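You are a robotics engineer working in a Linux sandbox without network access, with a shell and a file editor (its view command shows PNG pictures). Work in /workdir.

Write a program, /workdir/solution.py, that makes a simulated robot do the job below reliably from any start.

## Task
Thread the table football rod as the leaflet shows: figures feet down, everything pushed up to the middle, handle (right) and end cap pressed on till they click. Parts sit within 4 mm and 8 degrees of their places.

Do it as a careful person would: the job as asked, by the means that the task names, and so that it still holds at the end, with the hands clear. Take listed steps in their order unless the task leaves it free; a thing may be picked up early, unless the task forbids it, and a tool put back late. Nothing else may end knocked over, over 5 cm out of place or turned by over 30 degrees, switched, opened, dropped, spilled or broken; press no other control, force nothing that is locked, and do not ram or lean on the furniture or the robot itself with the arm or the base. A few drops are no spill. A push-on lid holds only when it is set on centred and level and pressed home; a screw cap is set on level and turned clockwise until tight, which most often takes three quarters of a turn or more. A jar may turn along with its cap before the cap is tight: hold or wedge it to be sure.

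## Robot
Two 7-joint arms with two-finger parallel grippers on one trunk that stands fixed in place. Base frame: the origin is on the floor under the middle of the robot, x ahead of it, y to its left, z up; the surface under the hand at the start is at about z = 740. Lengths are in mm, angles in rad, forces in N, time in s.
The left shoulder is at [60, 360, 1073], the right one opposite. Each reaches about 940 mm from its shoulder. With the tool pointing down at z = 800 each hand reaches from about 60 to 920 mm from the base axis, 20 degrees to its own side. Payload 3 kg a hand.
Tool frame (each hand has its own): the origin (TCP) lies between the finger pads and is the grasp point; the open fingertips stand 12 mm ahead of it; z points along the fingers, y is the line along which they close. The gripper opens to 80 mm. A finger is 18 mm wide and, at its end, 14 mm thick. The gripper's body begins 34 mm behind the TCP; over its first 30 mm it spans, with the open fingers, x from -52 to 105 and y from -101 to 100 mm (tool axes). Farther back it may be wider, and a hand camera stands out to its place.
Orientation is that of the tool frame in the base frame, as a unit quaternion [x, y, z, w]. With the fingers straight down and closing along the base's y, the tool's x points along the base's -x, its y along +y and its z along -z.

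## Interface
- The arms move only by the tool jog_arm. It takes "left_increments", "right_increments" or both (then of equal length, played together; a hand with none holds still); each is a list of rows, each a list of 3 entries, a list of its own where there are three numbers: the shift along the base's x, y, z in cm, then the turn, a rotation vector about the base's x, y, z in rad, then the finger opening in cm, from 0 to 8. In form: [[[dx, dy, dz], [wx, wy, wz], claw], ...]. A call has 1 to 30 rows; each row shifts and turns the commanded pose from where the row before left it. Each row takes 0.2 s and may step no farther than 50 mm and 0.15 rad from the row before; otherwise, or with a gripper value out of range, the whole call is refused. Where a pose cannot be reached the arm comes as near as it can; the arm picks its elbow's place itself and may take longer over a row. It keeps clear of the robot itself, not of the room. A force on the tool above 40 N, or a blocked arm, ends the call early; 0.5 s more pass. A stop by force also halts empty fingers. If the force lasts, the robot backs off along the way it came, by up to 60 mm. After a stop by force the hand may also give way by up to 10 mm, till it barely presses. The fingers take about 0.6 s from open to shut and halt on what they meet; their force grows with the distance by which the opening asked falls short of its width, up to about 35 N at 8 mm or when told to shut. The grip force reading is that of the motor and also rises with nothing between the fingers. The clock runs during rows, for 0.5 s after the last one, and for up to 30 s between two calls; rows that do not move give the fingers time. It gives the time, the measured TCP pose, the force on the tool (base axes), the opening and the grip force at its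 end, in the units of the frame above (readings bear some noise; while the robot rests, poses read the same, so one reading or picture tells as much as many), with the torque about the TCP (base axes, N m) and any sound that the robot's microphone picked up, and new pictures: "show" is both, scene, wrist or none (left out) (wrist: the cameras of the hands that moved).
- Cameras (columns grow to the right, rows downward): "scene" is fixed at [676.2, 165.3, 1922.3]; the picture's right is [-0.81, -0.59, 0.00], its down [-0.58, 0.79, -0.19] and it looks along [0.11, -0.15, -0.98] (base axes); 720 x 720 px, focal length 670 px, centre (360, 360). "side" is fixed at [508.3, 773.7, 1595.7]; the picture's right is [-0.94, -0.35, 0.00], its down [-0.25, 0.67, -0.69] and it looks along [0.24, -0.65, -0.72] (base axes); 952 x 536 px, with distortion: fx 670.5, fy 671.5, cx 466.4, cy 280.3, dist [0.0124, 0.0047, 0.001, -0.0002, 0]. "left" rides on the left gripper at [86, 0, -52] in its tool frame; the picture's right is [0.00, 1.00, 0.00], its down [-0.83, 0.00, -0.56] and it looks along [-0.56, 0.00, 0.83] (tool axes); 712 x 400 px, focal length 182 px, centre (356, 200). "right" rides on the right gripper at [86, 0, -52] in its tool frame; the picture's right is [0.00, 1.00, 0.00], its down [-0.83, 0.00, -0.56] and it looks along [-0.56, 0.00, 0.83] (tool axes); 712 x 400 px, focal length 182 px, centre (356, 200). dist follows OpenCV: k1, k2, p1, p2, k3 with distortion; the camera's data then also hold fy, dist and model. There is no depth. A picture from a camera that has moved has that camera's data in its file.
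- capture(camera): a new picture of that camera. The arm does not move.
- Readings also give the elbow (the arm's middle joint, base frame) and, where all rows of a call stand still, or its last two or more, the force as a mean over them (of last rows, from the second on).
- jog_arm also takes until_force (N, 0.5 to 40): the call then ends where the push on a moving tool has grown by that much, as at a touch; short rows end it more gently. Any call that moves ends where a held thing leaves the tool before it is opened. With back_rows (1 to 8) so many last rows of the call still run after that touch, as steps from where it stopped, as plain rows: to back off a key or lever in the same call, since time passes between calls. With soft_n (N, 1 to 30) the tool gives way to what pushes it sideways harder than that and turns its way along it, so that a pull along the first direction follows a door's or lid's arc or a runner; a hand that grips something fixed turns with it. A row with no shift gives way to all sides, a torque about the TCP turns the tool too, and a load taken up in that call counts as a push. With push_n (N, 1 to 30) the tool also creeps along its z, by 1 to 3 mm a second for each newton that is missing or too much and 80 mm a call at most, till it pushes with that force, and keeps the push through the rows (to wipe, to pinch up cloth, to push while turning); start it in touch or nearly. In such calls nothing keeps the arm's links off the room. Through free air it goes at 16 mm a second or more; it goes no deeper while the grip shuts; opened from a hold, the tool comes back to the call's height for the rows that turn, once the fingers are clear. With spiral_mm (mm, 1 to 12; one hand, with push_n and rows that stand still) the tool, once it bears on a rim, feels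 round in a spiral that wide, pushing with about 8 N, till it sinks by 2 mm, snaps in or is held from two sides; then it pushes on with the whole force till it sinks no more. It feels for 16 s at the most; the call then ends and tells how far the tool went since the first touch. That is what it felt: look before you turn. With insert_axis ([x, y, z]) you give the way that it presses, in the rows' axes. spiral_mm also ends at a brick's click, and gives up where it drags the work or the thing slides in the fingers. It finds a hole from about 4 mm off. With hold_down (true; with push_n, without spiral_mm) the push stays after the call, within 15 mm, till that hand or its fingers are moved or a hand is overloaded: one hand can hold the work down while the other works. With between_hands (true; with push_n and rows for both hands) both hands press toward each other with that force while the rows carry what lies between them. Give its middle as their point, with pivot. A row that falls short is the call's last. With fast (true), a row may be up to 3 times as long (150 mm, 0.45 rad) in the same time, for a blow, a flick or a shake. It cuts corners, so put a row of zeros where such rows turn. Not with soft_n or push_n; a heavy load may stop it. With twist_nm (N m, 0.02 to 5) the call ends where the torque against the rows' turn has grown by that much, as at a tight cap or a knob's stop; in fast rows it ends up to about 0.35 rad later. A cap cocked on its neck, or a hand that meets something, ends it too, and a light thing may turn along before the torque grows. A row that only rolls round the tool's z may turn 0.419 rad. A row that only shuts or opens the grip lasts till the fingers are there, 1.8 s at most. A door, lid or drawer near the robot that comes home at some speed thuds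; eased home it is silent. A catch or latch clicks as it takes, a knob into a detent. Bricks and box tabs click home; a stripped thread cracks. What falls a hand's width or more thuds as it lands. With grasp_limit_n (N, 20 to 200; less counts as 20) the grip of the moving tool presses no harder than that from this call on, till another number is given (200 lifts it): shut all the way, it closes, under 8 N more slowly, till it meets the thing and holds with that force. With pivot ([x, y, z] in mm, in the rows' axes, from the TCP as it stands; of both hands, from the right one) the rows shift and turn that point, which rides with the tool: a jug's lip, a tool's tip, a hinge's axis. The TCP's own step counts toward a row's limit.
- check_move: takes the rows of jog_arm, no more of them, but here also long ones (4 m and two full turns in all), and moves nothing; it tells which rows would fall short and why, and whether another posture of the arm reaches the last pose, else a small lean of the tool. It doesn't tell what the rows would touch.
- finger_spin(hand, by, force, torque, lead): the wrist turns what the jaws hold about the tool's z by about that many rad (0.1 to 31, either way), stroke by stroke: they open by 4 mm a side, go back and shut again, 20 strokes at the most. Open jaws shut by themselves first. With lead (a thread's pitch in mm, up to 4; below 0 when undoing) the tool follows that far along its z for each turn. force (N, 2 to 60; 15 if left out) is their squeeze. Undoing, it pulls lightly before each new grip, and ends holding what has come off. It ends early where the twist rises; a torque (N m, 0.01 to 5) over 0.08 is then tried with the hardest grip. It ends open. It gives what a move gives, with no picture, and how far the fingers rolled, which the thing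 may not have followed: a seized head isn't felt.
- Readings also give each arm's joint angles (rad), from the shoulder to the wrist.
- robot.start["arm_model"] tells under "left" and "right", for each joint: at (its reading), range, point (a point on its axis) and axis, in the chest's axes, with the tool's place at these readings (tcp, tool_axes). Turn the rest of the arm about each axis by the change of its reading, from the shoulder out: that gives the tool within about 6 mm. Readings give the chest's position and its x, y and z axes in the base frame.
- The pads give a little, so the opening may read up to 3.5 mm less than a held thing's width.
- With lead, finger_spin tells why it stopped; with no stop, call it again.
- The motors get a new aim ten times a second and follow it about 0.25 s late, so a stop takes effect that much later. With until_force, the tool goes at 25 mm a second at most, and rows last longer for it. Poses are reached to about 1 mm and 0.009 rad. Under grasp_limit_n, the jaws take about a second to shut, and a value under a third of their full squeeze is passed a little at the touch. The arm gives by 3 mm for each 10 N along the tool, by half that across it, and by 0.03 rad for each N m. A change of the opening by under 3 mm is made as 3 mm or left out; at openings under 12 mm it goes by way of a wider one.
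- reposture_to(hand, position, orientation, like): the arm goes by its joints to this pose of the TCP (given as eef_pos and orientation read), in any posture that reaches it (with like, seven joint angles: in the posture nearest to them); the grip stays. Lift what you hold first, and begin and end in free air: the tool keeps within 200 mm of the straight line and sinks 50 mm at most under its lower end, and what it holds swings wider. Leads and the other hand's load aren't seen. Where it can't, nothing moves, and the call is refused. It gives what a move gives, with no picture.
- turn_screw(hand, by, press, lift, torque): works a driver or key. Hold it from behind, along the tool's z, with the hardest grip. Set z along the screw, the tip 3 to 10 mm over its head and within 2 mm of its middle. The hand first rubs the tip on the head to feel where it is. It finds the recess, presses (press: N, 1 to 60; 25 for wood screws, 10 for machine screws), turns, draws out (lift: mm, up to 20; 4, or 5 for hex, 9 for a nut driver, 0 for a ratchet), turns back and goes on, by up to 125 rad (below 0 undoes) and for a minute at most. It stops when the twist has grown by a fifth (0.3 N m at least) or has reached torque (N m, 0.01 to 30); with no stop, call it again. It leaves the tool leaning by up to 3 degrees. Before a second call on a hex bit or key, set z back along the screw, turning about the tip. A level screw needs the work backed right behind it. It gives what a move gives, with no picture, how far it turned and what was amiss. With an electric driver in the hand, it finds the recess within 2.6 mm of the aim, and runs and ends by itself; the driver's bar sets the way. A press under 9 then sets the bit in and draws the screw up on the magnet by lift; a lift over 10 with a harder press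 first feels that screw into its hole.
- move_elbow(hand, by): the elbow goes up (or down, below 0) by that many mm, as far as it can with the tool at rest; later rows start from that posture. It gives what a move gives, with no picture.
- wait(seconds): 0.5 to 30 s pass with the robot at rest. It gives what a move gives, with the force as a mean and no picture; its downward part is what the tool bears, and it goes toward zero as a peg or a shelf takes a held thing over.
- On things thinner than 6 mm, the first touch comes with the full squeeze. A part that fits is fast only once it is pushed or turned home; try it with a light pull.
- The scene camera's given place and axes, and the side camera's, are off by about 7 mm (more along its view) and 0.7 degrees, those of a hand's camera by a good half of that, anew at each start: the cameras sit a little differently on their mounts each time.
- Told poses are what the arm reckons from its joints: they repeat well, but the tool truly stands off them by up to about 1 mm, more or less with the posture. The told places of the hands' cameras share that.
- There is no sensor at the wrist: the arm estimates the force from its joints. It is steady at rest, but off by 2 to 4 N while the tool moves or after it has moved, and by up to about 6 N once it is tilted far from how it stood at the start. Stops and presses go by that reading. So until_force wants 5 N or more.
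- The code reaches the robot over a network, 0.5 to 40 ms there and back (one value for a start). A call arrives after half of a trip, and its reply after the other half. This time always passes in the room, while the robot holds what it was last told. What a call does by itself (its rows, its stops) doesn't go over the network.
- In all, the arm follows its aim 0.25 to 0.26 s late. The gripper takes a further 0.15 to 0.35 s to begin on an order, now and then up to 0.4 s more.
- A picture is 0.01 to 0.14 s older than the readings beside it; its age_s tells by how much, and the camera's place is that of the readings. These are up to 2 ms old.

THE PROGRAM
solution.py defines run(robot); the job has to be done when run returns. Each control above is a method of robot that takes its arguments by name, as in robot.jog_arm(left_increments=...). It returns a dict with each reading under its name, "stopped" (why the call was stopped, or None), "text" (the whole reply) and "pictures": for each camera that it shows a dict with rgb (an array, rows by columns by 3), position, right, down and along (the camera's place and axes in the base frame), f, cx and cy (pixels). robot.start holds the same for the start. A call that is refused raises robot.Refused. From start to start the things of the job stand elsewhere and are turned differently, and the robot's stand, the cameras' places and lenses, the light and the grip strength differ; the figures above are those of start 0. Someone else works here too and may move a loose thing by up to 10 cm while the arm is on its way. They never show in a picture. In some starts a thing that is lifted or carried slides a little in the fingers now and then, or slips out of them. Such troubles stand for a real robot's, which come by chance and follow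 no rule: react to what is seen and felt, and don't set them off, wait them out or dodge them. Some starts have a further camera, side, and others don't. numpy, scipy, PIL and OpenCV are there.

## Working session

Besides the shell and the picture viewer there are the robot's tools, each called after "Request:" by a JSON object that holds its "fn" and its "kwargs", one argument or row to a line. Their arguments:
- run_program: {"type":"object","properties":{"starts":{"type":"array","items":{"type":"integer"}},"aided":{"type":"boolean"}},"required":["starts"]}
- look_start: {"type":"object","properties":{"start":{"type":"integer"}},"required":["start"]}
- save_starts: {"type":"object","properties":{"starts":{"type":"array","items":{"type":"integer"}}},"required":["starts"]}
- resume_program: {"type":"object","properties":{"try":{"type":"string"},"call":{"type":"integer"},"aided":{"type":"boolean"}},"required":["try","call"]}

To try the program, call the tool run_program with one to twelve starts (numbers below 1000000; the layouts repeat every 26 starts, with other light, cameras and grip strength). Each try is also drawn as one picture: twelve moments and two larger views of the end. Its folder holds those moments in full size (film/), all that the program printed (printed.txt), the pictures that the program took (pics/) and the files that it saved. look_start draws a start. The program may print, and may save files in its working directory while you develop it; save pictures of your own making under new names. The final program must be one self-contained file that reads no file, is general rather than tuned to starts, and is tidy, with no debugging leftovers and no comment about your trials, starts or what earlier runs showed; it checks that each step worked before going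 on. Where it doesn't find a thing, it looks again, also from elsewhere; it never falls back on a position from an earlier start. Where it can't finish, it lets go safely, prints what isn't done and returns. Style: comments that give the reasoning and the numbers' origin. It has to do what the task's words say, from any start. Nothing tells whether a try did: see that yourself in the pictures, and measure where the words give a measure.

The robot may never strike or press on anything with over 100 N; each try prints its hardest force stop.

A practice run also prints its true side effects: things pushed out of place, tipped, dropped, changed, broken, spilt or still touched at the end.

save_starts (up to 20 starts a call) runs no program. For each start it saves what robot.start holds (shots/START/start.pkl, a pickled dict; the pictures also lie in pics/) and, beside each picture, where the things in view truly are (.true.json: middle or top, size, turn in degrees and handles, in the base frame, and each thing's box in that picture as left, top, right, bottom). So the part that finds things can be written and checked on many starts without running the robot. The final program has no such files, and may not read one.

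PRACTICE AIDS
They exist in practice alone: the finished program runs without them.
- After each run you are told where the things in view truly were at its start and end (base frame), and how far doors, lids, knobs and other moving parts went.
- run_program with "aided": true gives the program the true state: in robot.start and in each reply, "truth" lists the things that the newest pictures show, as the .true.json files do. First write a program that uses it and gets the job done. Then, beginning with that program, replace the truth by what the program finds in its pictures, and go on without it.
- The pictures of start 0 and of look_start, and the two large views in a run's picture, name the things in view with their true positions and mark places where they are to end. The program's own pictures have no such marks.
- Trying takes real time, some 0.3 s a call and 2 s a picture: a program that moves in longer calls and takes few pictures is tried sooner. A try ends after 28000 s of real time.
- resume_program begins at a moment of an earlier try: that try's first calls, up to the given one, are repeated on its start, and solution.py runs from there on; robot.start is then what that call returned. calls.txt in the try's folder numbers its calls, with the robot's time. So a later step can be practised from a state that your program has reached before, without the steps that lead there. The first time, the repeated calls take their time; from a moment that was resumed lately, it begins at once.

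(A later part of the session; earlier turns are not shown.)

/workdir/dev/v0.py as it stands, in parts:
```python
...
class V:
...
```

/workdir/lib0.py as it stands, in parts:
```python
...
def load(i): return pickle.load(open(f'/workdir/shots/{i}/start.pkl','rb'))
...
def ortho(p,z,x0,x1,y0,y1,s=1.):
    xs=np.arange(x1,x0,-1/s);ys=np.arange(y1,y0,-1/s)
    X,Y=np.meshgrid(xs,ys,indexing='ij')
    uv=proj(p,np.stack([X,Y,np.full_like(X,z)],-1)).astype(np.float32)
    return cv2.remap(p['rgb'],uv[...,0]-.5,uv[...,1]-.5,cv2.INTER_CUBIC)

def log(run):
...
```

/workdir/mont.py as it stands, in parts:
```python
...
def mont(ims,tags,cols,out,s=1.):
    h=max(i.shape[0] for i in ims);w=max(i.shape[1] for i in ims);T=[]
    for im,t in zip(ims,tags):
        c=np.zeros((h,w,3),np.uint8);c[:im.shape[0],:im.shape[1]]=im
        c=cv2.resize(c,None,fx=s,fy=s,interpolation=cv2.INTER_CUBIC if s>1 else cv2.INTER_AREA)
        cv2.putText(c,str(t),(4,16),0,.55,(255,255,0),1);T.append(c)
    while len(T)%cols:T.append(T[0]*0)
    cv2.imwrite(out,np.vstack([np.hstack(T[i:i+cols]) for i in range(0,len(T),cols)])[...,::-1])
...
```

```bash
cd /workdir; cat lib0.py; cat dev/pad.py; cat dev/v0.py; cat dev/shape.py; cat mont.py; cat kin.py
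```

```text
import pickle, numpy as np, cv2, json
def load(i): return pickle.load(open(f'/workdir/shots/{i}/start.pkl','rb'))
def proj(p,X):
    X=np.asarray(X,float)-p['position']
    x=X@p['right'];y=X@p['down'];z=X@p['along']
    u=x/z;v=y/z
    if 'dist' in p:
        k1,k2,p1,p2,k3=p['dist'];r2=u*u+v*v;g=1+k1*r2+k2*r2**2+k3*r2**3
        u,v=u*g+2*p1*u*v+p2*(r2+2*u*u),v*g+p1*(r2+2*v*v)+2*p2*u*v
    return np.stack([p['cx']+p['f']*u,p['cy']+p.get('fy',p['f'])*v],-1)
def ortho(p,z,x0,x1,y0,y1,s=1.):
    xs=np.arange(x1,x0,-1/s);ys=np.arange(y1,y0,-1/s)
    X,Y=np.meshgrid(xs,ys,indexing='ij')
    uv=proj(p,np.stack([X,Y,np.full_like(X,z)],-1)).astype(np.float32)
    return cv2.remap(p['rgb'],uv[...,0]-.5,uv[...,1]-.5,cv2.INTER_CUBIC)

def log(run):
    import glob
    d=glob.glob(f'/workdir/runs/{int(run):03d}_*')[0] if not isinstance(run,str) or run.isdigit() else run
    L=[]
    with open(d+'/log.pkl','rb') as f:
        while True:
            try: x=pickle.load(f)
            except EOFError: break
            L+=x if isinstance(x,list) else [x]
    return L
import sys;sys.path.insert(0,'/workdir')
from lib0 import *
from scipy.optimize import minimize
from scipy.ndimage import map_coordinates, gaussian_filter
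np.set_printoptions(precision=1,suppress=True,linewidth=200)
def toolcam(l):
    p=l['pic'];A=np.array([p['right'],p['down'],p['along']])@l['R'];pos=l['R'].T@(np.array(p['position'])-l['p']);return pos,A
def edges(w,G):
    hx,t,zb,zt=G
    P=[];Q=[]
    for s in(-1,1):
        y=s*(w/2+t)
        for a,b in(((hx,y,zt),(hx,y,zb)),((hx,y,zb),(-hx,y,zb))):
            for u in np.linspace(.12,.88,12):
                x=np.array(a)*(1-u)+np.array(b)*u
                P.append(x-[0,s*.7,0]);Q.append(x+[0,s*.7,0])
    return np.array(P),np.array(Q)
def score(l,g,d,G,cache={}):
    pos,A=toolcam(l);P,Q=edges(l['w'],G);p=l['pic']
    def S(X):
        c=(X[None]-pos-np.atleast_2d(d)[:,None])@A.T;u=p['cx']+p['f']*c[...,0]/c[...,2]-.5;v=p['cy']+p['f']*c[...,1]/c[...,2]-.5
        return map_coordinates(g,[v,u],order=1)
    return np.clip(S(Q)-S(P),-.2,1.2).mean(1)
def cal(l,G):
    g=gaussian_filter(np.log(l['pic']['rgb'].astype(float).mean(2)+20),.6)
    r=np.arange(-7,7.1,1);D=np.stack(np.meshgrid(r,r,r),-1).reshape(-1,3);d=D[score(l,g,D,G).argmax()]
    for st in(.4,.1):
        r=np.arange(-4,4.1)*st;D=d+np.stack(np.meshgrid(r,r,r),-1).reshape(-1,3);s=score(l,g,D,G);d=D[s.argmax()]
    return d,s.max()
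if __name__=='__main__':
    G=(9,10,-10,12);M=[]
    for s in range(100,108):
        L=log(f'/workdir/runs/016_start{s}')
        for h in('right','left'):
            o=[cal([l for l in L if l['hand']==h and l['tag']==t][0],G) for t in('over','over2','hover 1','hover 7')]
            print(s,h,*[f'{d}{c:.2f}' for d,c in o]);M.append([d for d,c in o])
    print(np.mean(M,0),np.std(M,0)[0]);print(toolcam(L[0]))
import sys;sys.path.insert(0,'/workdir')
from lib0 import *
from scipy.spatial.transform import Rotation as Rot
np.set_printoptions(precision=1,suppress=True,linewidth=200)
Z=np.array([0,0,1.])
def frame(t,k):
    P=np.array([x['centre'] for x in t[8*k:8*k+8]])
    ax=(P[5]-P[0])+(P[7]-P[1]);ax[2]=0;ax/=np.linalg.norm(ax);n=np.array([-ax[1],ax[0],0])*(1 if k==0 else -1);o=P[0]*[1,1,0]
    return o,ax,n
def lathe(*prof):
    a=np.linspace(0,2*np.pi,20,endpoint=False)
    rings=[np.c_[np.full(20,x),r*np.cos(a),r*np.sin(a)] for x,r in prof]
    return np.vstack(rings)
def box(x,y,z): return np.array([(a,b,c) for a in x for b in y for c in z],float)
SH={'tube':[lathe((-58,10.5),(58,10.5))],'bumper':[lathe((-11,14.5),(11,14.5))],'bearing':[lathe((-15,17.5),(-10,17.5)),lathe((-10,13),(10,13)),lathe((10,17.5),(15,17.5))],'washer':[lathe((-2.5,15.5),(2.5,15.5))],'spring':[lathe((-20,10.5),(20,10.5))]}
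class V:
    def __init__(s,pic):
        s.A=np.array([pic['right'],pic['down'],pic['along']]);s.p=np.array(pic['position']);s.f=pic['f'];s.c=np.array([pic['cx'],pic['cy']]);s.rgb=pic['rgb']
        g=np.log(cv2.GaussianBlur(s.rgb.astype(np.float32),(0,0),.6)+6);u=g[...,0]-g[...,1];v=g[...,1]-g[...,2]
        u-=np.median(u[392:,200:500]);v-=np.median(v[392:,200:500])
        c=lambda x:np.clip(x,-1,1)
        s.m={'red':c((u-v-.27)/.12),'yellow':c((v-u-.3)/.12),'grey':c((.33-abs(u)-abs(v))/.15),'tan':c((v-1.2*u+.01)/.06)*(abs(u)+abs(v)>.35)}
    def proj(s,X,cal=np.zeros(6)):
        c=((X-s.p)@s.A.T-cal[:3])@Rot.from_rotvec(cal[3:]/100).as_matrix()
        return s.c+s.f*c[...,:2]/np.maximum(c[...,2:],5)
    def score(s,solids,col,cal):
        P=[s.proj(x,cal) for x in solids];al=np.vstack(P);lo=np.clip(np.floor(al.min(0)).astype(int)-1,0,[711,254]);hi=np.clip(np.ceil(al.max(0)).astype(int)+1,lo+1,[712,255])
        m=np.zeros((hi-lo)[::-1]*4,np.uint8)
        for p in P: cv2.fillConvexPoly(m,cv2.convexHull(np.round(((p-lo)*4-.5)*16).astype(np.int32)),255,8,4)
        m=cv2.resize(m,tuple(hi-lo),interpolation=cv2.INTER_AREA)
        return (m*s.m[col][lo[1]:hi[1],lo[0]:hi[0]]).sum()/255
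def climb(f,n,steps=(2,1,.5,.25,.12),x=None):
    x=np.zeros(n) if x is None else np.array(x,float);b=f(x)
    for st in steps:
        for it in range(12):
            x0=x.copy()
            for i in range(n):
                for d in(st,-st):
                    y=x.copy();y[i]+=d;v=f(y)
                    if v>b: x,b=y,v;break
            if (x==x0).all(): break
            y=2*x-x0;v=f(y)
            if v>b: x,b=y,v
    return x,b
def place(sol,c,a):
    R=np.c_[a,np.cross(Z,a),Z];return [p@R.T+c for p in sol]
if __name__=='__main__':
    CAL={}
    for run in ['/workdir/runs/016_start%d'%s for s in range(100,108)]:
        L=log(run)
        for k,h in enumerate(('right','left')):
            items=[];t0=[l for l in L if l['hand']==h and l['tag']=='hover 0'][0]['truth'];o,s,n=frame(t0,k)
            for l in L:
                if l['hand']!=h or l['tag'] not in('over2','board','hover 1','hover 3','hover 4','hover 5','hover 6','hover 7','held 4','held 6'): continue
                v=V(l['pic']);t=l['truth'][8*k:8*k+8];s_=frame(l['truth'],k)[1] if l['tag'] in('over2','board') else s
                for i,nm,col,z in((1,'tube','grey',758.5),(6,'bumper','grey',762.5),(7,'bearing','yellow',765.5)):
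                    c=np.array(t[i]['centre'])
                    if c[2]>770: continue
                    c[2]=z;uv=v.proj(c)
                    if 20<uv[0]<690 and 5<uv[1]<240: items.append((v,place(SH[nm],c,s_),col))
            f=lambda x:sum(v.score(S,col,x) for v,S,col in items)-20*(x[3:]**2).sum()
            T=np.eye(6);T[1,3]=1.5;T[0,4]=-1.5;x=np.zeros(6)
            for rep in range(3):
                Q=np.linalg.qr(np.random.default_rng(rep).normal(size=(6,6)))[0] if rep==1 else np.eye(6);M=T@np.diag([1,1,1,.3,.3,.3])@Q
                y,b=climb(lambda y:f(x+M@y),6);x=x+M@y
            CAL[run[-3:],h]=x;print(run[-3:],h,len(items),x,round(b))
    pickle.dump(CAL,open('cal.pkl','wb'))
from v0 import *
import pad
from mont import mont
A0=np.array([[0,1,0],[-.8267,0,-.5627],[-.5627,0,.8267]])
pad.toolcam=lambda l:(np.array([86,0,-52.]),A0)
def view(l,d=None):
    if d is None: d=pad.cal(l,(9,9,-3.5,12))[0]
    v=V(l['pic']);v.p=l['p']+l['R']@(np.array([86,0,-52])+d);return v
def rect(v,c,e1,e2,w=60,h=60,s=3.3):
    a,b=np.meshgrid(np.arange(-w,w,1/s),np.arange(h,-h,-1/s));uv=v.proj(c+a[...,None]*e1+b[...,None]*e2).astype('f')-.5
    im=(255*(cv2.remap(v.rgb,uv[...,0],uv[...,1],cv2.INTER_CUBIC)/255.)**.7).astype('uint8')
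    for i in range(0,2*w,10): im[int(i*s),::5]=(0,255,0);im[::5,int(i*s)]=(0,255,0)
    return im
ims=[]
L=log('8');l=L[7];v=view(l);t=l['truth'];X=np.array([1.,0,0]);Y=np.array([0,1.,0])
ims.append(rect(v,np.array([691,-46,800]),Y,Z))
v=view(L[8]);c=np.array([691,-246,763.5]);d=c-v.p;e=np.cross(Y,d);e/=np.linalg.norm(e);ims.append(rect(v,c,-Y,e*np.sign(e[2])))
v=view(L[12]);s=np.array([np.sin(np.radians(-5.1)),np.cos(np.radians(5.1)),0]);c=np.array([712,134,759.7])+262*s;d=c-v.p;e=np.cross(s,d);e/=np.linalg.norm(e);ims.append(rect(v,c,s,e*np.sign(e[2])))
L=log('/workdir/runs/016_start106');l=L[39];q=l['truth'][8];print(q);a=np.radians(q['yaw']);e=np.array([np.cos(a),np.sin(a),0]);ims.append(rect(view(l),np.array(q['centre']),np.cross(e,Z),e))
l=L[7];q=l['truth'][0];print(q);a=np.radians(q['yaw']);e=np.array([np.cos(a),np.sin(a),0]);ims.append(rect(view(l),np.array(q['centre']),e,np.cross(Z,e)))
L=log('/workdir/runs/016_start103');l=[l for l in L if l['tag']=='hover 0'][0];q=l['truth'][0];ims.append(rect(view(l),np.array(q['centre']),X,Z))
for h in ('right','left'):
    l=[l for l in L if l['tag']=='hover 8' and l['hand']==h][0];l0=[l for l in L if l['tag']=='hover 0' and l['hand']==h][0];o,s,n=frame(l0['truth'],h=='left');ims.append(rect(view(l),o+260*s+Z*(763.5 if h=='right' else 759.7),s,n))
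mont(ims,['fig front','handle','cap','fig side','fig back','fig end','handle','cap(260)'],4,'/workdir/v/a.png')
import sys,pickle,cv2,numpy as np
def mont(ims,tags,cols,out,s=1.):
    h=max(i.shape[0] for i in ims);w=max(i.shape[1] for i in ims);T=[]
    for im,t in zip(ims,tags):
        c=np.zeros((h,w,3),np.uint8);c[:im.shape[0],:im.shape[1]]=im
        c=cv2.resize(c,None,fx=s,fy=s,interpolation=cv2.INTER_CUBIC if s>1 else cv2.INTER_AREA)
        cv2.putText(c,str(t),(4,16),0,.55,(255,255,0),1);T.append(c)
    while len(T)%cols:T.append(T[0]*0)
    cv2.imwrite(out,np.vstack([np.hstack(T[i:i+cols]) for i in range(0,len(T),cols)])[...,::-1])
if __name__=='__main__':
    L=__import__('lib0').log(sys.argv[1])
    idx=eval(sys.argv[2]) if len(sys.argv)>2 else range(len(L))
    mont([L[i]['pic']['rgb'] for i in idx],[f"{i} {L[i]['tag']}" for i in idx],int(sys.argv[3]) if len(sys.argv)>3 else 2,'/workdir/v/a.png',float(sys.argv[4]) if len(sys.argv)>4 else 1.)
import numpy as np, pickle
from scipy.spatial.transform import Rotation as Rot
from scipy.optimize import least_squares
d=pickle.load(open('/workdir/shots/0/start.pkl','rb'))
M=d['arm_model']; CH=np.array([0,0,1073.])
def fk(h,q,allp=False):
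    m=M[h]; R=np.eye(3); t=np.zeros(3); pts=[];axs=[]
    for i in range(7):
        a=np.array(m['axis'][i]);a=a/np.linalg.norm(a);p=np.array(m['point'][i])
        pts.append(R@p+t+CH);axs.append(R@a)
        Ri=Rot.from_rotvec(a*(q[i]-m['at'][i])).as_matrix()
        t=R@(p-Ri@p)+t;R=R@Ri
    P=R@np.array(m['tcp'])+t+CH; Rt=R@np.array(m['tool_axes']).T
    return (P,Rt,np.array(pts),np.array(axs)) if allp else (P,Rt)
def ik(h,P,R,q0=None,w=0.02):
    m=M[h]; lo,hi=np.array(m['range']).T
    q0=np.array(m['at']) if q0 is None else np.clip(q0,lo+1e-3,hi-1e-3)
    def f(q):
        p,r=fk(h,q)
        return np.r_[p-P,200*Rot.from_matrix(r@R.T).as_rotvec(),w*(q-q0)*10]
    s=least_squares(f,q0,bounds=(lo,hi))
    return s.x,np.linalg.norm(s.fun[:3]),np.linalg.norm(s.fun[3:6])/200
def ori(xdir_deg,pitch=0,roll=0):
    """tool x along azimuth; pitch>0 swings fingers towards -tool x ; roll about tool x"""
    a=np.radians(xdir_deg); x=np.array([np.cos(a),np.sin(a),0]); z=np.array([0,0,-1.]); y=np.cross(z,x)
    R=np.c_[x,y,z]
    return R@Rot.from_euler('X',roll,degrees=True).as_matrix()@Rot.from_euler('Y',-pitch,degrees=True).as_matrix()
```

```bash
cd /workdir; python3 -c "
from lib0 import *
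L=log('/workdir/runs/016_start101')
for i,l in enumerate(L): print(i,l['tag'],l['hand'],l['p'].round(0),end=' | ')
d=load(0);print();print(d.keys()); print(d['text'][:1500])
"; python3 mont.py /workdir/runs/016_start101 '[0,1,2,3,4,5,6,7]' 2 1
```

```text
0 over right [ 599. -120. 1000.] | 1 over2 right [ 660. -160.  930.] | 2 board right [620. -98. 950.] | 3 rod right [ 821. -299.  900.] | 4 hover 0 right [684.  49. 894.] | 5 held 0 right [ 821. -346.  858.] | 6 hover 1 right [607.  38. 826.] | 7 held 1 right [ 818. -357.  862.] | 8 hover 2 right [684. -12. 893.] | 9 held 2 right [ 821. -347.  859.] | 10 placed 2 right [ 821. -130.  929.] | 11 hover 3 right [684. -67. 826.] | 12 held 3 right [ 820. -338.  858.] | 13 hover 4 right [ 610. -113.  826.] | 14 held 4 right [ 820. -355.  863.] | 15 hover 5 right [ 686. -113.  826.] | 16 held 5 right [ 820. -338.  857.] | 17 hover 6 right [ 611. -181.  825.] | 18 held 6 right [ 820. -346.  857.] | 19 hover 7 right [ 611. -255.  825.] | 20 held 7 right [ 820. -362.  854.] | 21 placed 7 right [ 820. -241.  924.] | 22 hover 8 right [ 687. -212.  825.] | 23 held 8 right [ 821. -388.  859.] | 24 pressed right [ 820. -312.  858.] | 25 placed 8 right [ 821. -298.  929.] | 26 empty right [620. -98. 950.] | 27 back right [620. -98. 950.] | 28 over left [ 600.  280. 1000.] | 29 over2 left [660. 320. 930.] | 30 board left [620. 353. 950.] | 31 rod left [821. 460. 900.] | 32 hover 0 left [683. 212. 894.] | 33 held 0 left [821. 507. 860.] | 34 hover 1 left [608. 223. 826.] | 35 held 1 left [822. 518. 863.] | 36 hover 2 left [685. 272. 894.] | 37 held 2 left [822. 507. 859.] | 38 placed 2 left [821. 290. 929.] | 39 hover 3 left [685. 327. 827.] | 40 held 3 left [821. 497. 858.] | 41 hover 4 left [611. 373. 826.] | 42 held 4 left [821. 515.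 863.] | 43 hover 5 left [686. 374. 826.] | 44 held 5 left [821. 497. 858.] | 45 hover 6 left [611. 442. 826.] | 46 held 6 left [820. 506. 859.] | 47 hover 7 left [613. 515. 826.] | 48 held 7 left [821. 522. 856.] | 49 placed 7 left [821. 400. 926.] | 50 hover 8 left [688. 478. 826.] | 51 held 8 left [821. 514. 861.] | 52 pressed left [820. 482. 861.] | 53 placed 8 left [821. 472. 931.] | 54 empty left [621. 353. 950.] | 55 back left [620. 353. 950.] | 56 end left [ 451.  420. 1050.] | 
dict_keys(['stopped', 'text', 'time', 'left_eef_pos', 'left_orientation', 'left_contact_force', 'left_wrist_torque', 'left_gripper_width', 'left_grip_force', 'left_joint angles', 'left_elbow', 'right_eef_pos', 'right_orientation', 'right_contact_force', 'right_wrist_torque', 'right_gripper_width', 'right_grip_force', 'right_joint angles', 'right_elbow', 'chest position', 'chest axes', 'pictures', 'arm_model'])
time: 0.0
left_eef_pos: [507.3, 207.5, 1112.0]
left_orientation: [0.0, 1.0, 0.0, 0.0]
left_contact_force: [0.0, 0.0, 0.0]
left_wrist_torque: [0.0, 0.0, 0.0]
left_gripper_width: 80.0
left_grip_force: 0.1
left_joint angles: [0.169, -0.258, 0.147, 2.244, 0.04, 1.154, 0.297]
left_elbow: [55.8, 348.2, 1398.9]
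right_eef_pos: [634.8, -251.4, 1149.9]
right_orientation: [0.0, 1.0, 0.0, 0.0]
right_contact_force: [0.0, 0.0, 0.0]
right_wrist_torque: [0.0, 0.0, 0.0]
right_gripper_width: 80.0
right_grip_force: 0.1
right_joint angles: [0.099, 0.072, 0.091, 1.777, -0.007, 1.295, 0.192]
right_elbow: [163.1, -341.9, 1382.0]
chest position: [0.1, 0.1, 1072.8]
chest axes: [[1.0, 0.0, 0.0], [0.0, 1.0, 0.0], [0.0, 0.0, 1.0]]
```

View /workdir/v/a.png

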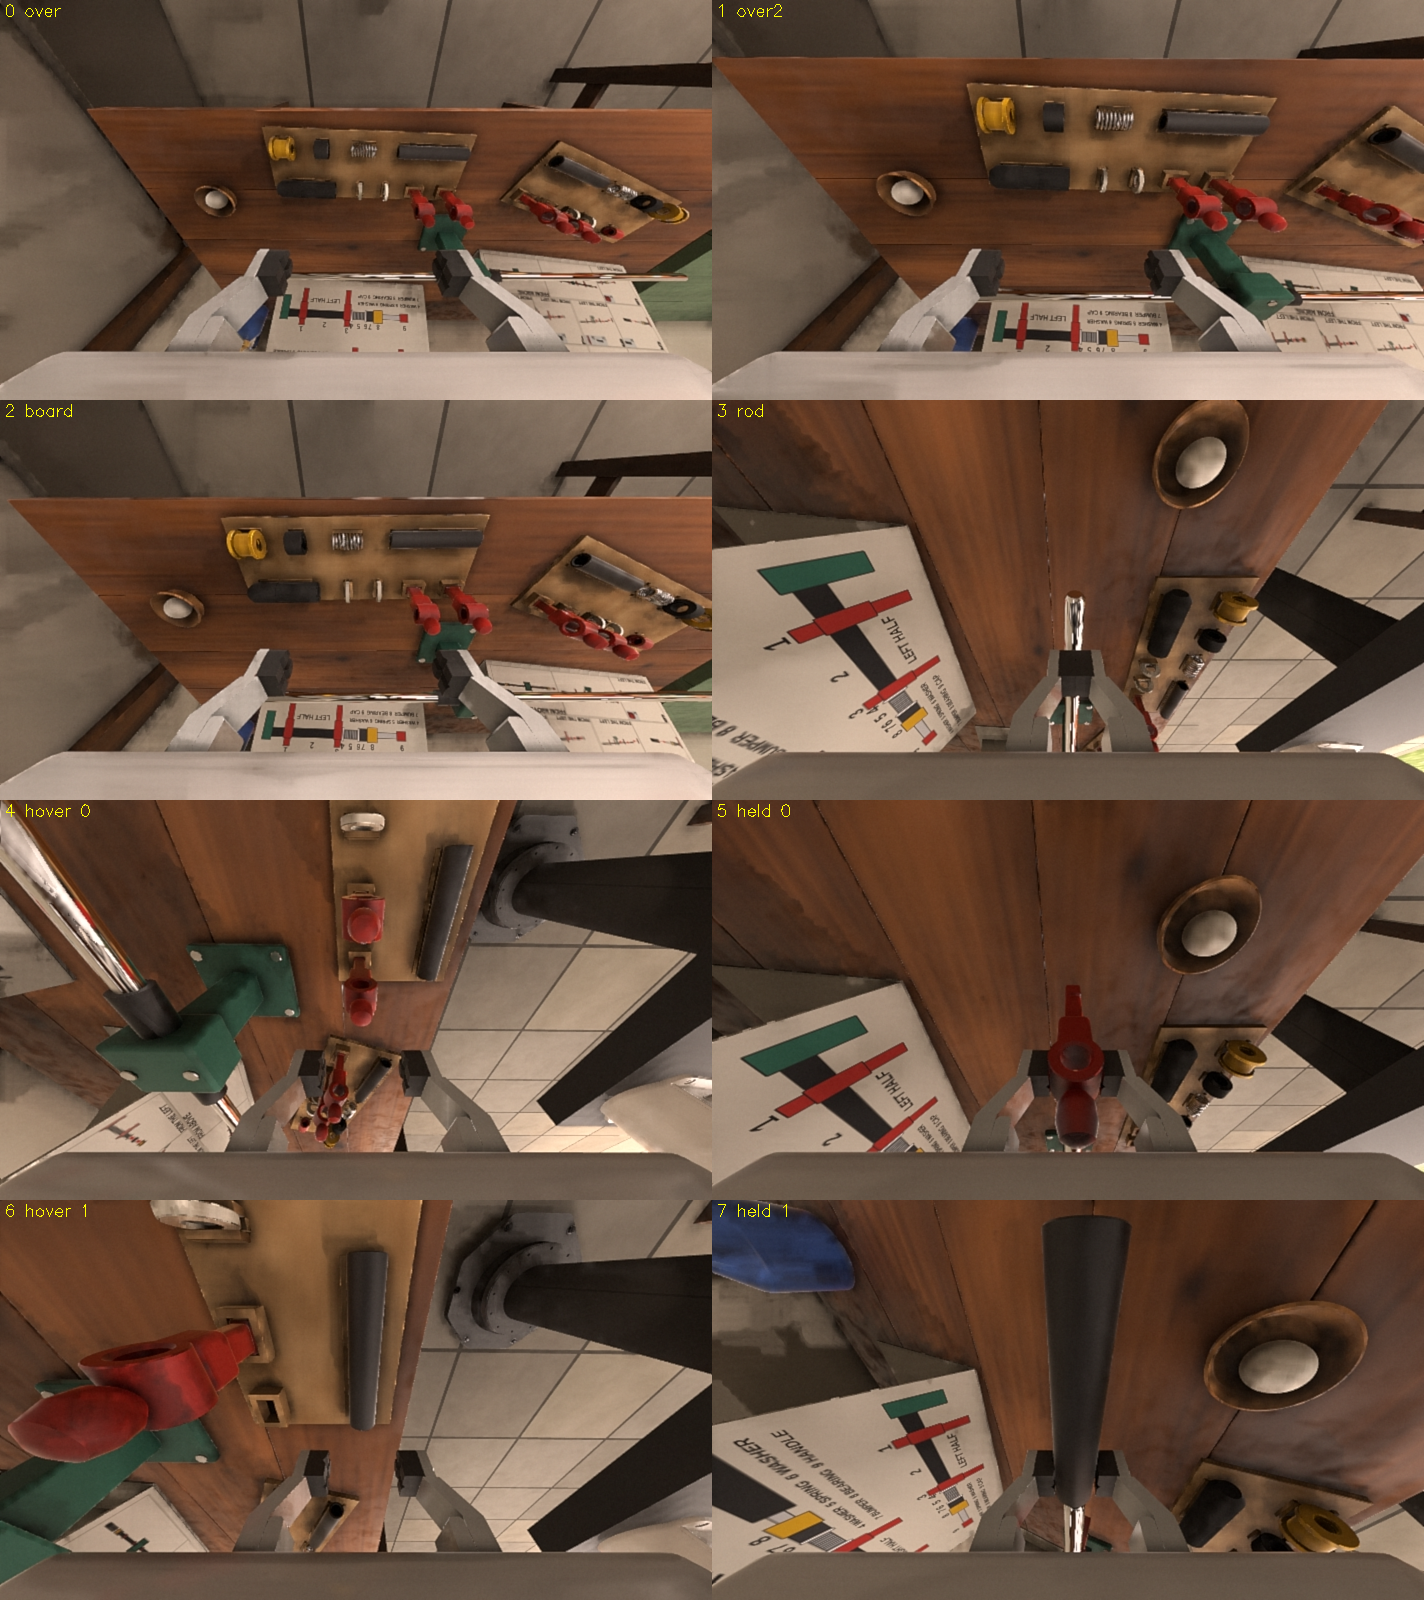

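View /workdir/start0/pics/000_side.png

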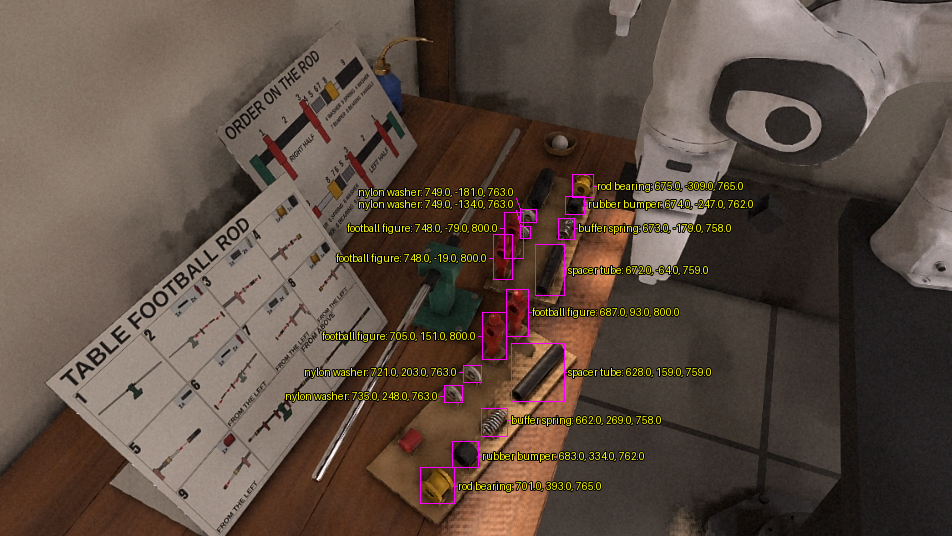

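```bash
cd /workdir/dev; cat > maps.py <<'E'
from v0 import *
from mont import mont
import sys
tag=sys.argv[1];h=sys.argv[2]
ims=[];tags=[]
for s in range(100,108):
    L=log(f'/workdir/runs/016_start{s}')
    l=[l for l in L if l['hand']==h and l['tag']==tag][0];v=V(l['pic'])
    m=v.m;c=lambda x:(np.clip(x,0,1)*255)
    im=np.zeros((400,712,3))
    im+=c(m['tan'])[...,None]*[0,.3,.8]
    for k,col in(('grey',(.7,.7,.7)),('red',(1,0,0)),('yellow',(1,1,0))):
        a=np.clip(m[k],0,1)[...,None];im=im*(1-a)+a*np.array(col)*255
    ims+=[l['pic']['rgb'][:270,100:612],im[:270,100:612].astype('uint8')];tags+=[s,'']
mont(ims,tags,4,'/workdir/v/a.png',.9)
E
python3 maps.py over2 right
```

```text
(no output)
```

View /workdir/v/a.png

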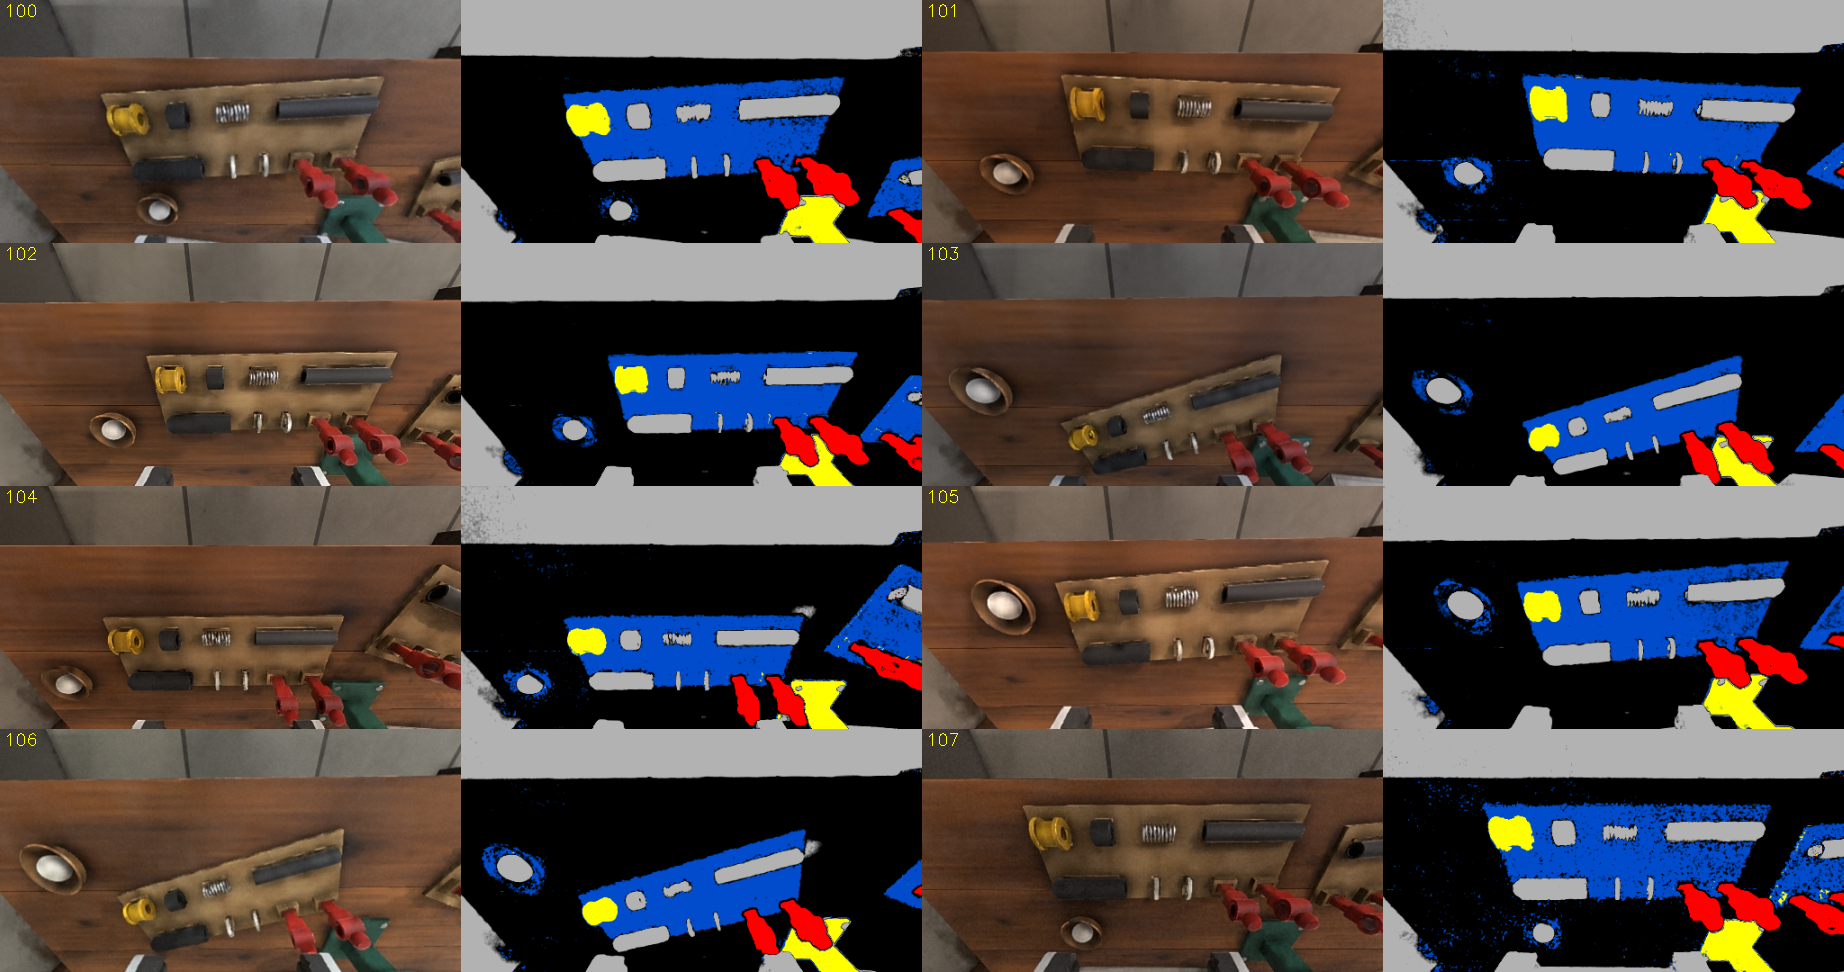

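```bash
cd /workdir/dev; cat > maps2.py <<'E'
from v0 import *
from mont import mont
import sys
ims=[];tags=[]
for s in range(40):
    p=load(s)['pictures']['left'];v=V(p)
    m=v.m;c=lambda x:(np.clip(x,0,1)*255)
    im=np.zeros((400,712,3))
    im+=c(m['tan'])[...,None]*[0,.3,.8]
    for k,col in(('grey',(.7,.7,.7)),('red',(1,0,0)),('yellow',(1,1,0))):
        a=np.clip(m[k],0,1)[...,None];im=im*(1-a)+a*np.array(col)*255
    q=dict(p);q['rgb']=im.astype('uint8')
    ims+=[ortho(p,748,540,900,-400,560,.4),ortho(q,748,540,900,-400,560,.4)];tags+=[s,'']
mont(ims,tags,8,'/workdir/v/a.png',.62)
E
python3 maps2.py
```

```text
(no output)
```

View /workdir/v/a.png

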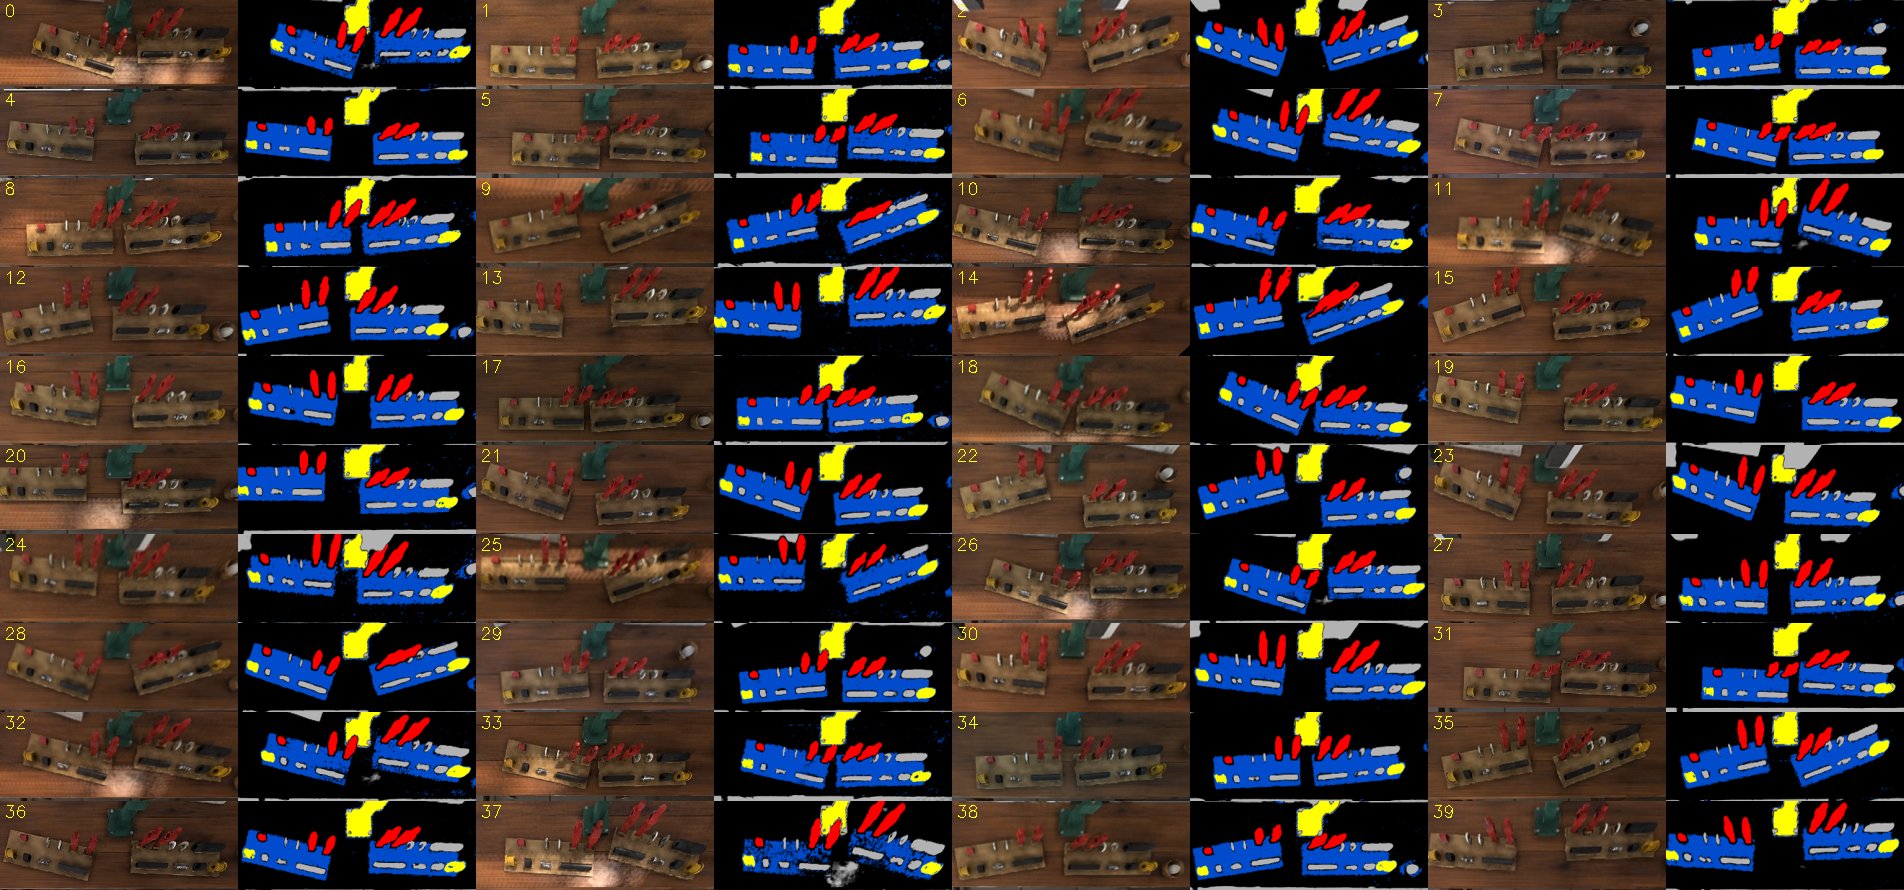

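```bash
cd /workdir/dev; cat > maps3.py <<'E'
from v0 import *
from mont import mont
import sys
ims=[];tags=[]
for run,h in(('016_start104','right'),('016_start107','left'),('013_start25','right'),('013_start25','left')):
  L=log('/workdir/runs/'+run)
  for tag in ['hover %d'%i for i in (1,3,4,5,6,8)]+['held %d'%i for i in (1,3,4,6,7,8)]:
    l=[l for l in L if l['hand']==h and l['tag']==tag][0];v=V(l['pic'])
    m=v.m;c=lambda x:(np.clip(x,0,1)*255)
    im=np.zeros((400,712,3))
    im+=c(m['tan'])[...,None]*[0,.3,.8]
    for k,col in(('grey',(.7,.7,.7)),('red',(1,0,0)),('yellow',(1,1,0))):
        a=np.clip(m[k],0,1)[...,None];im=im*(1-a)+a*np.array(col)*255
    r=slice(100,280) if 'hov' in tag else slice(150,330)
    ims+=[np.vstack([l['pic']['rgb'][r,286:426],im[r,286:426].astype('uint8')])];tags+=[tag]
mont(ims,tags,12,'/workdir/v/a.png',1.05)
E
python3 maps3.py
```

```text
Traceback (most recent call last):
  File "/workdir/dev/maps3.py", line 8, in <module>
    l=[l for l in L if l['hand']==h and l['tag']==tag][0];v=V(l['pic'])
      ~~~~~~~~~~~~~~~~~~~~~~~~~~~~~~~~~~~~~~~~~~~~~~~~^^^
IndexError: list index out of range
```

View /workdir/v/a.png

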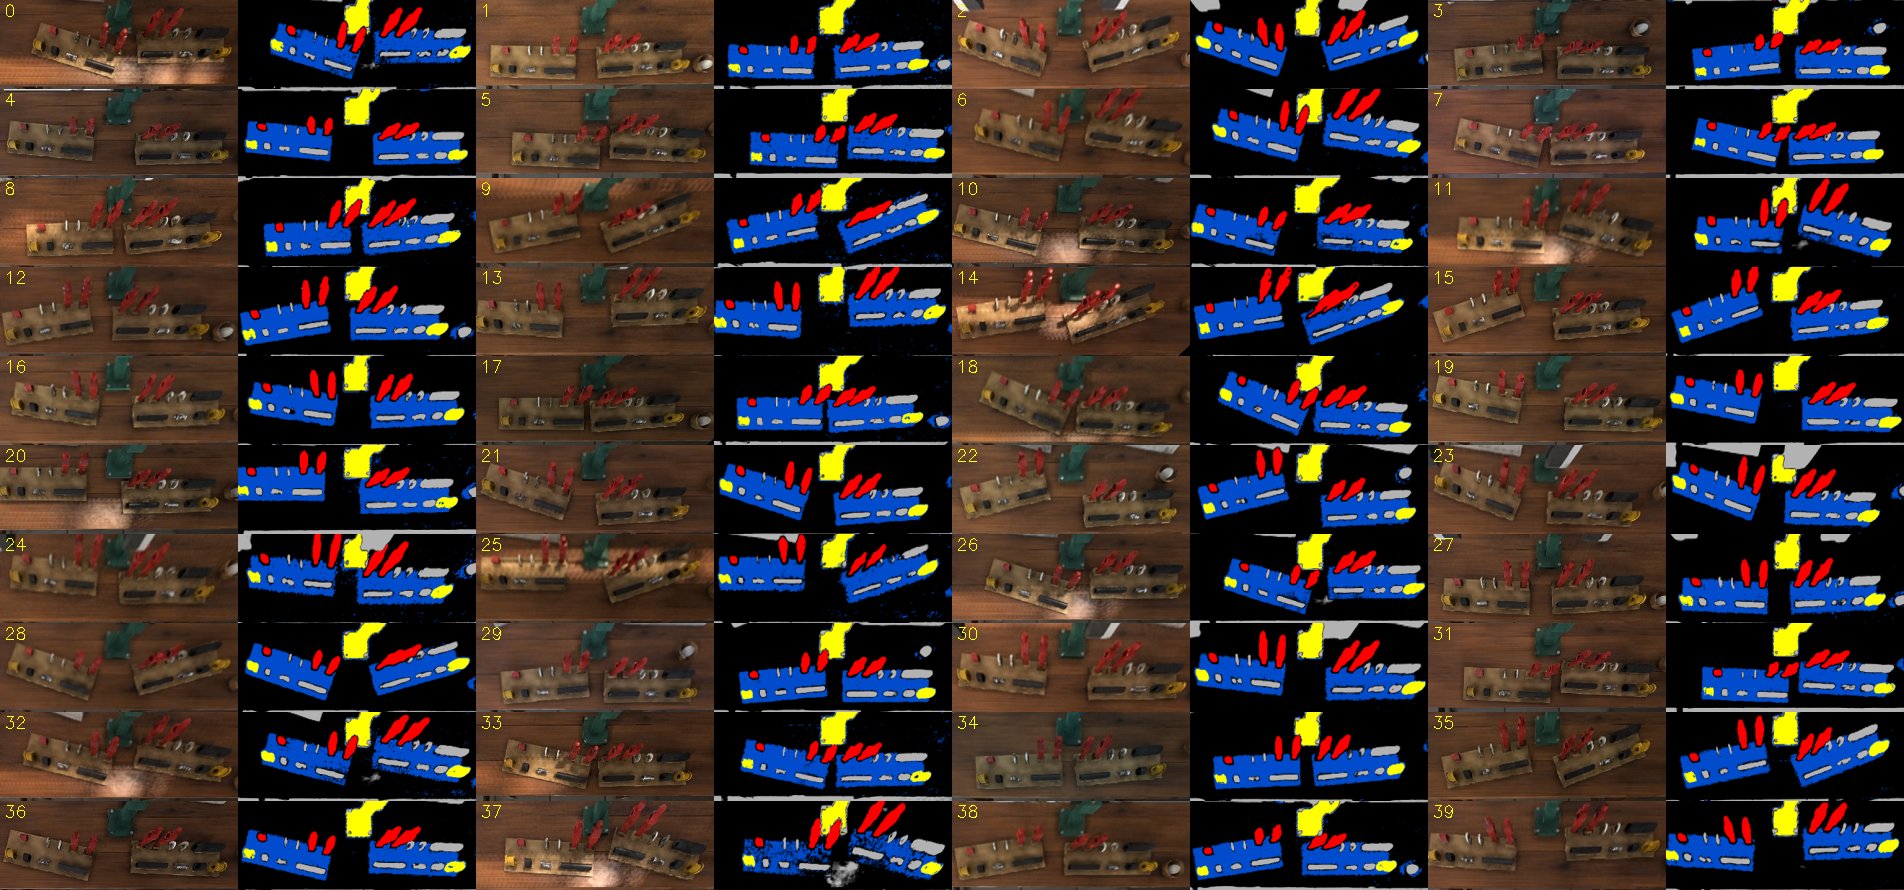

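```bash
cd /workdir/dev; sed -i "s/('013_start25','right'),('013_start25','left')/('016_start100','right'),('016_start105','left')/" maps3.py; python3 maps3.py && echo ok
```

```text
ok
```

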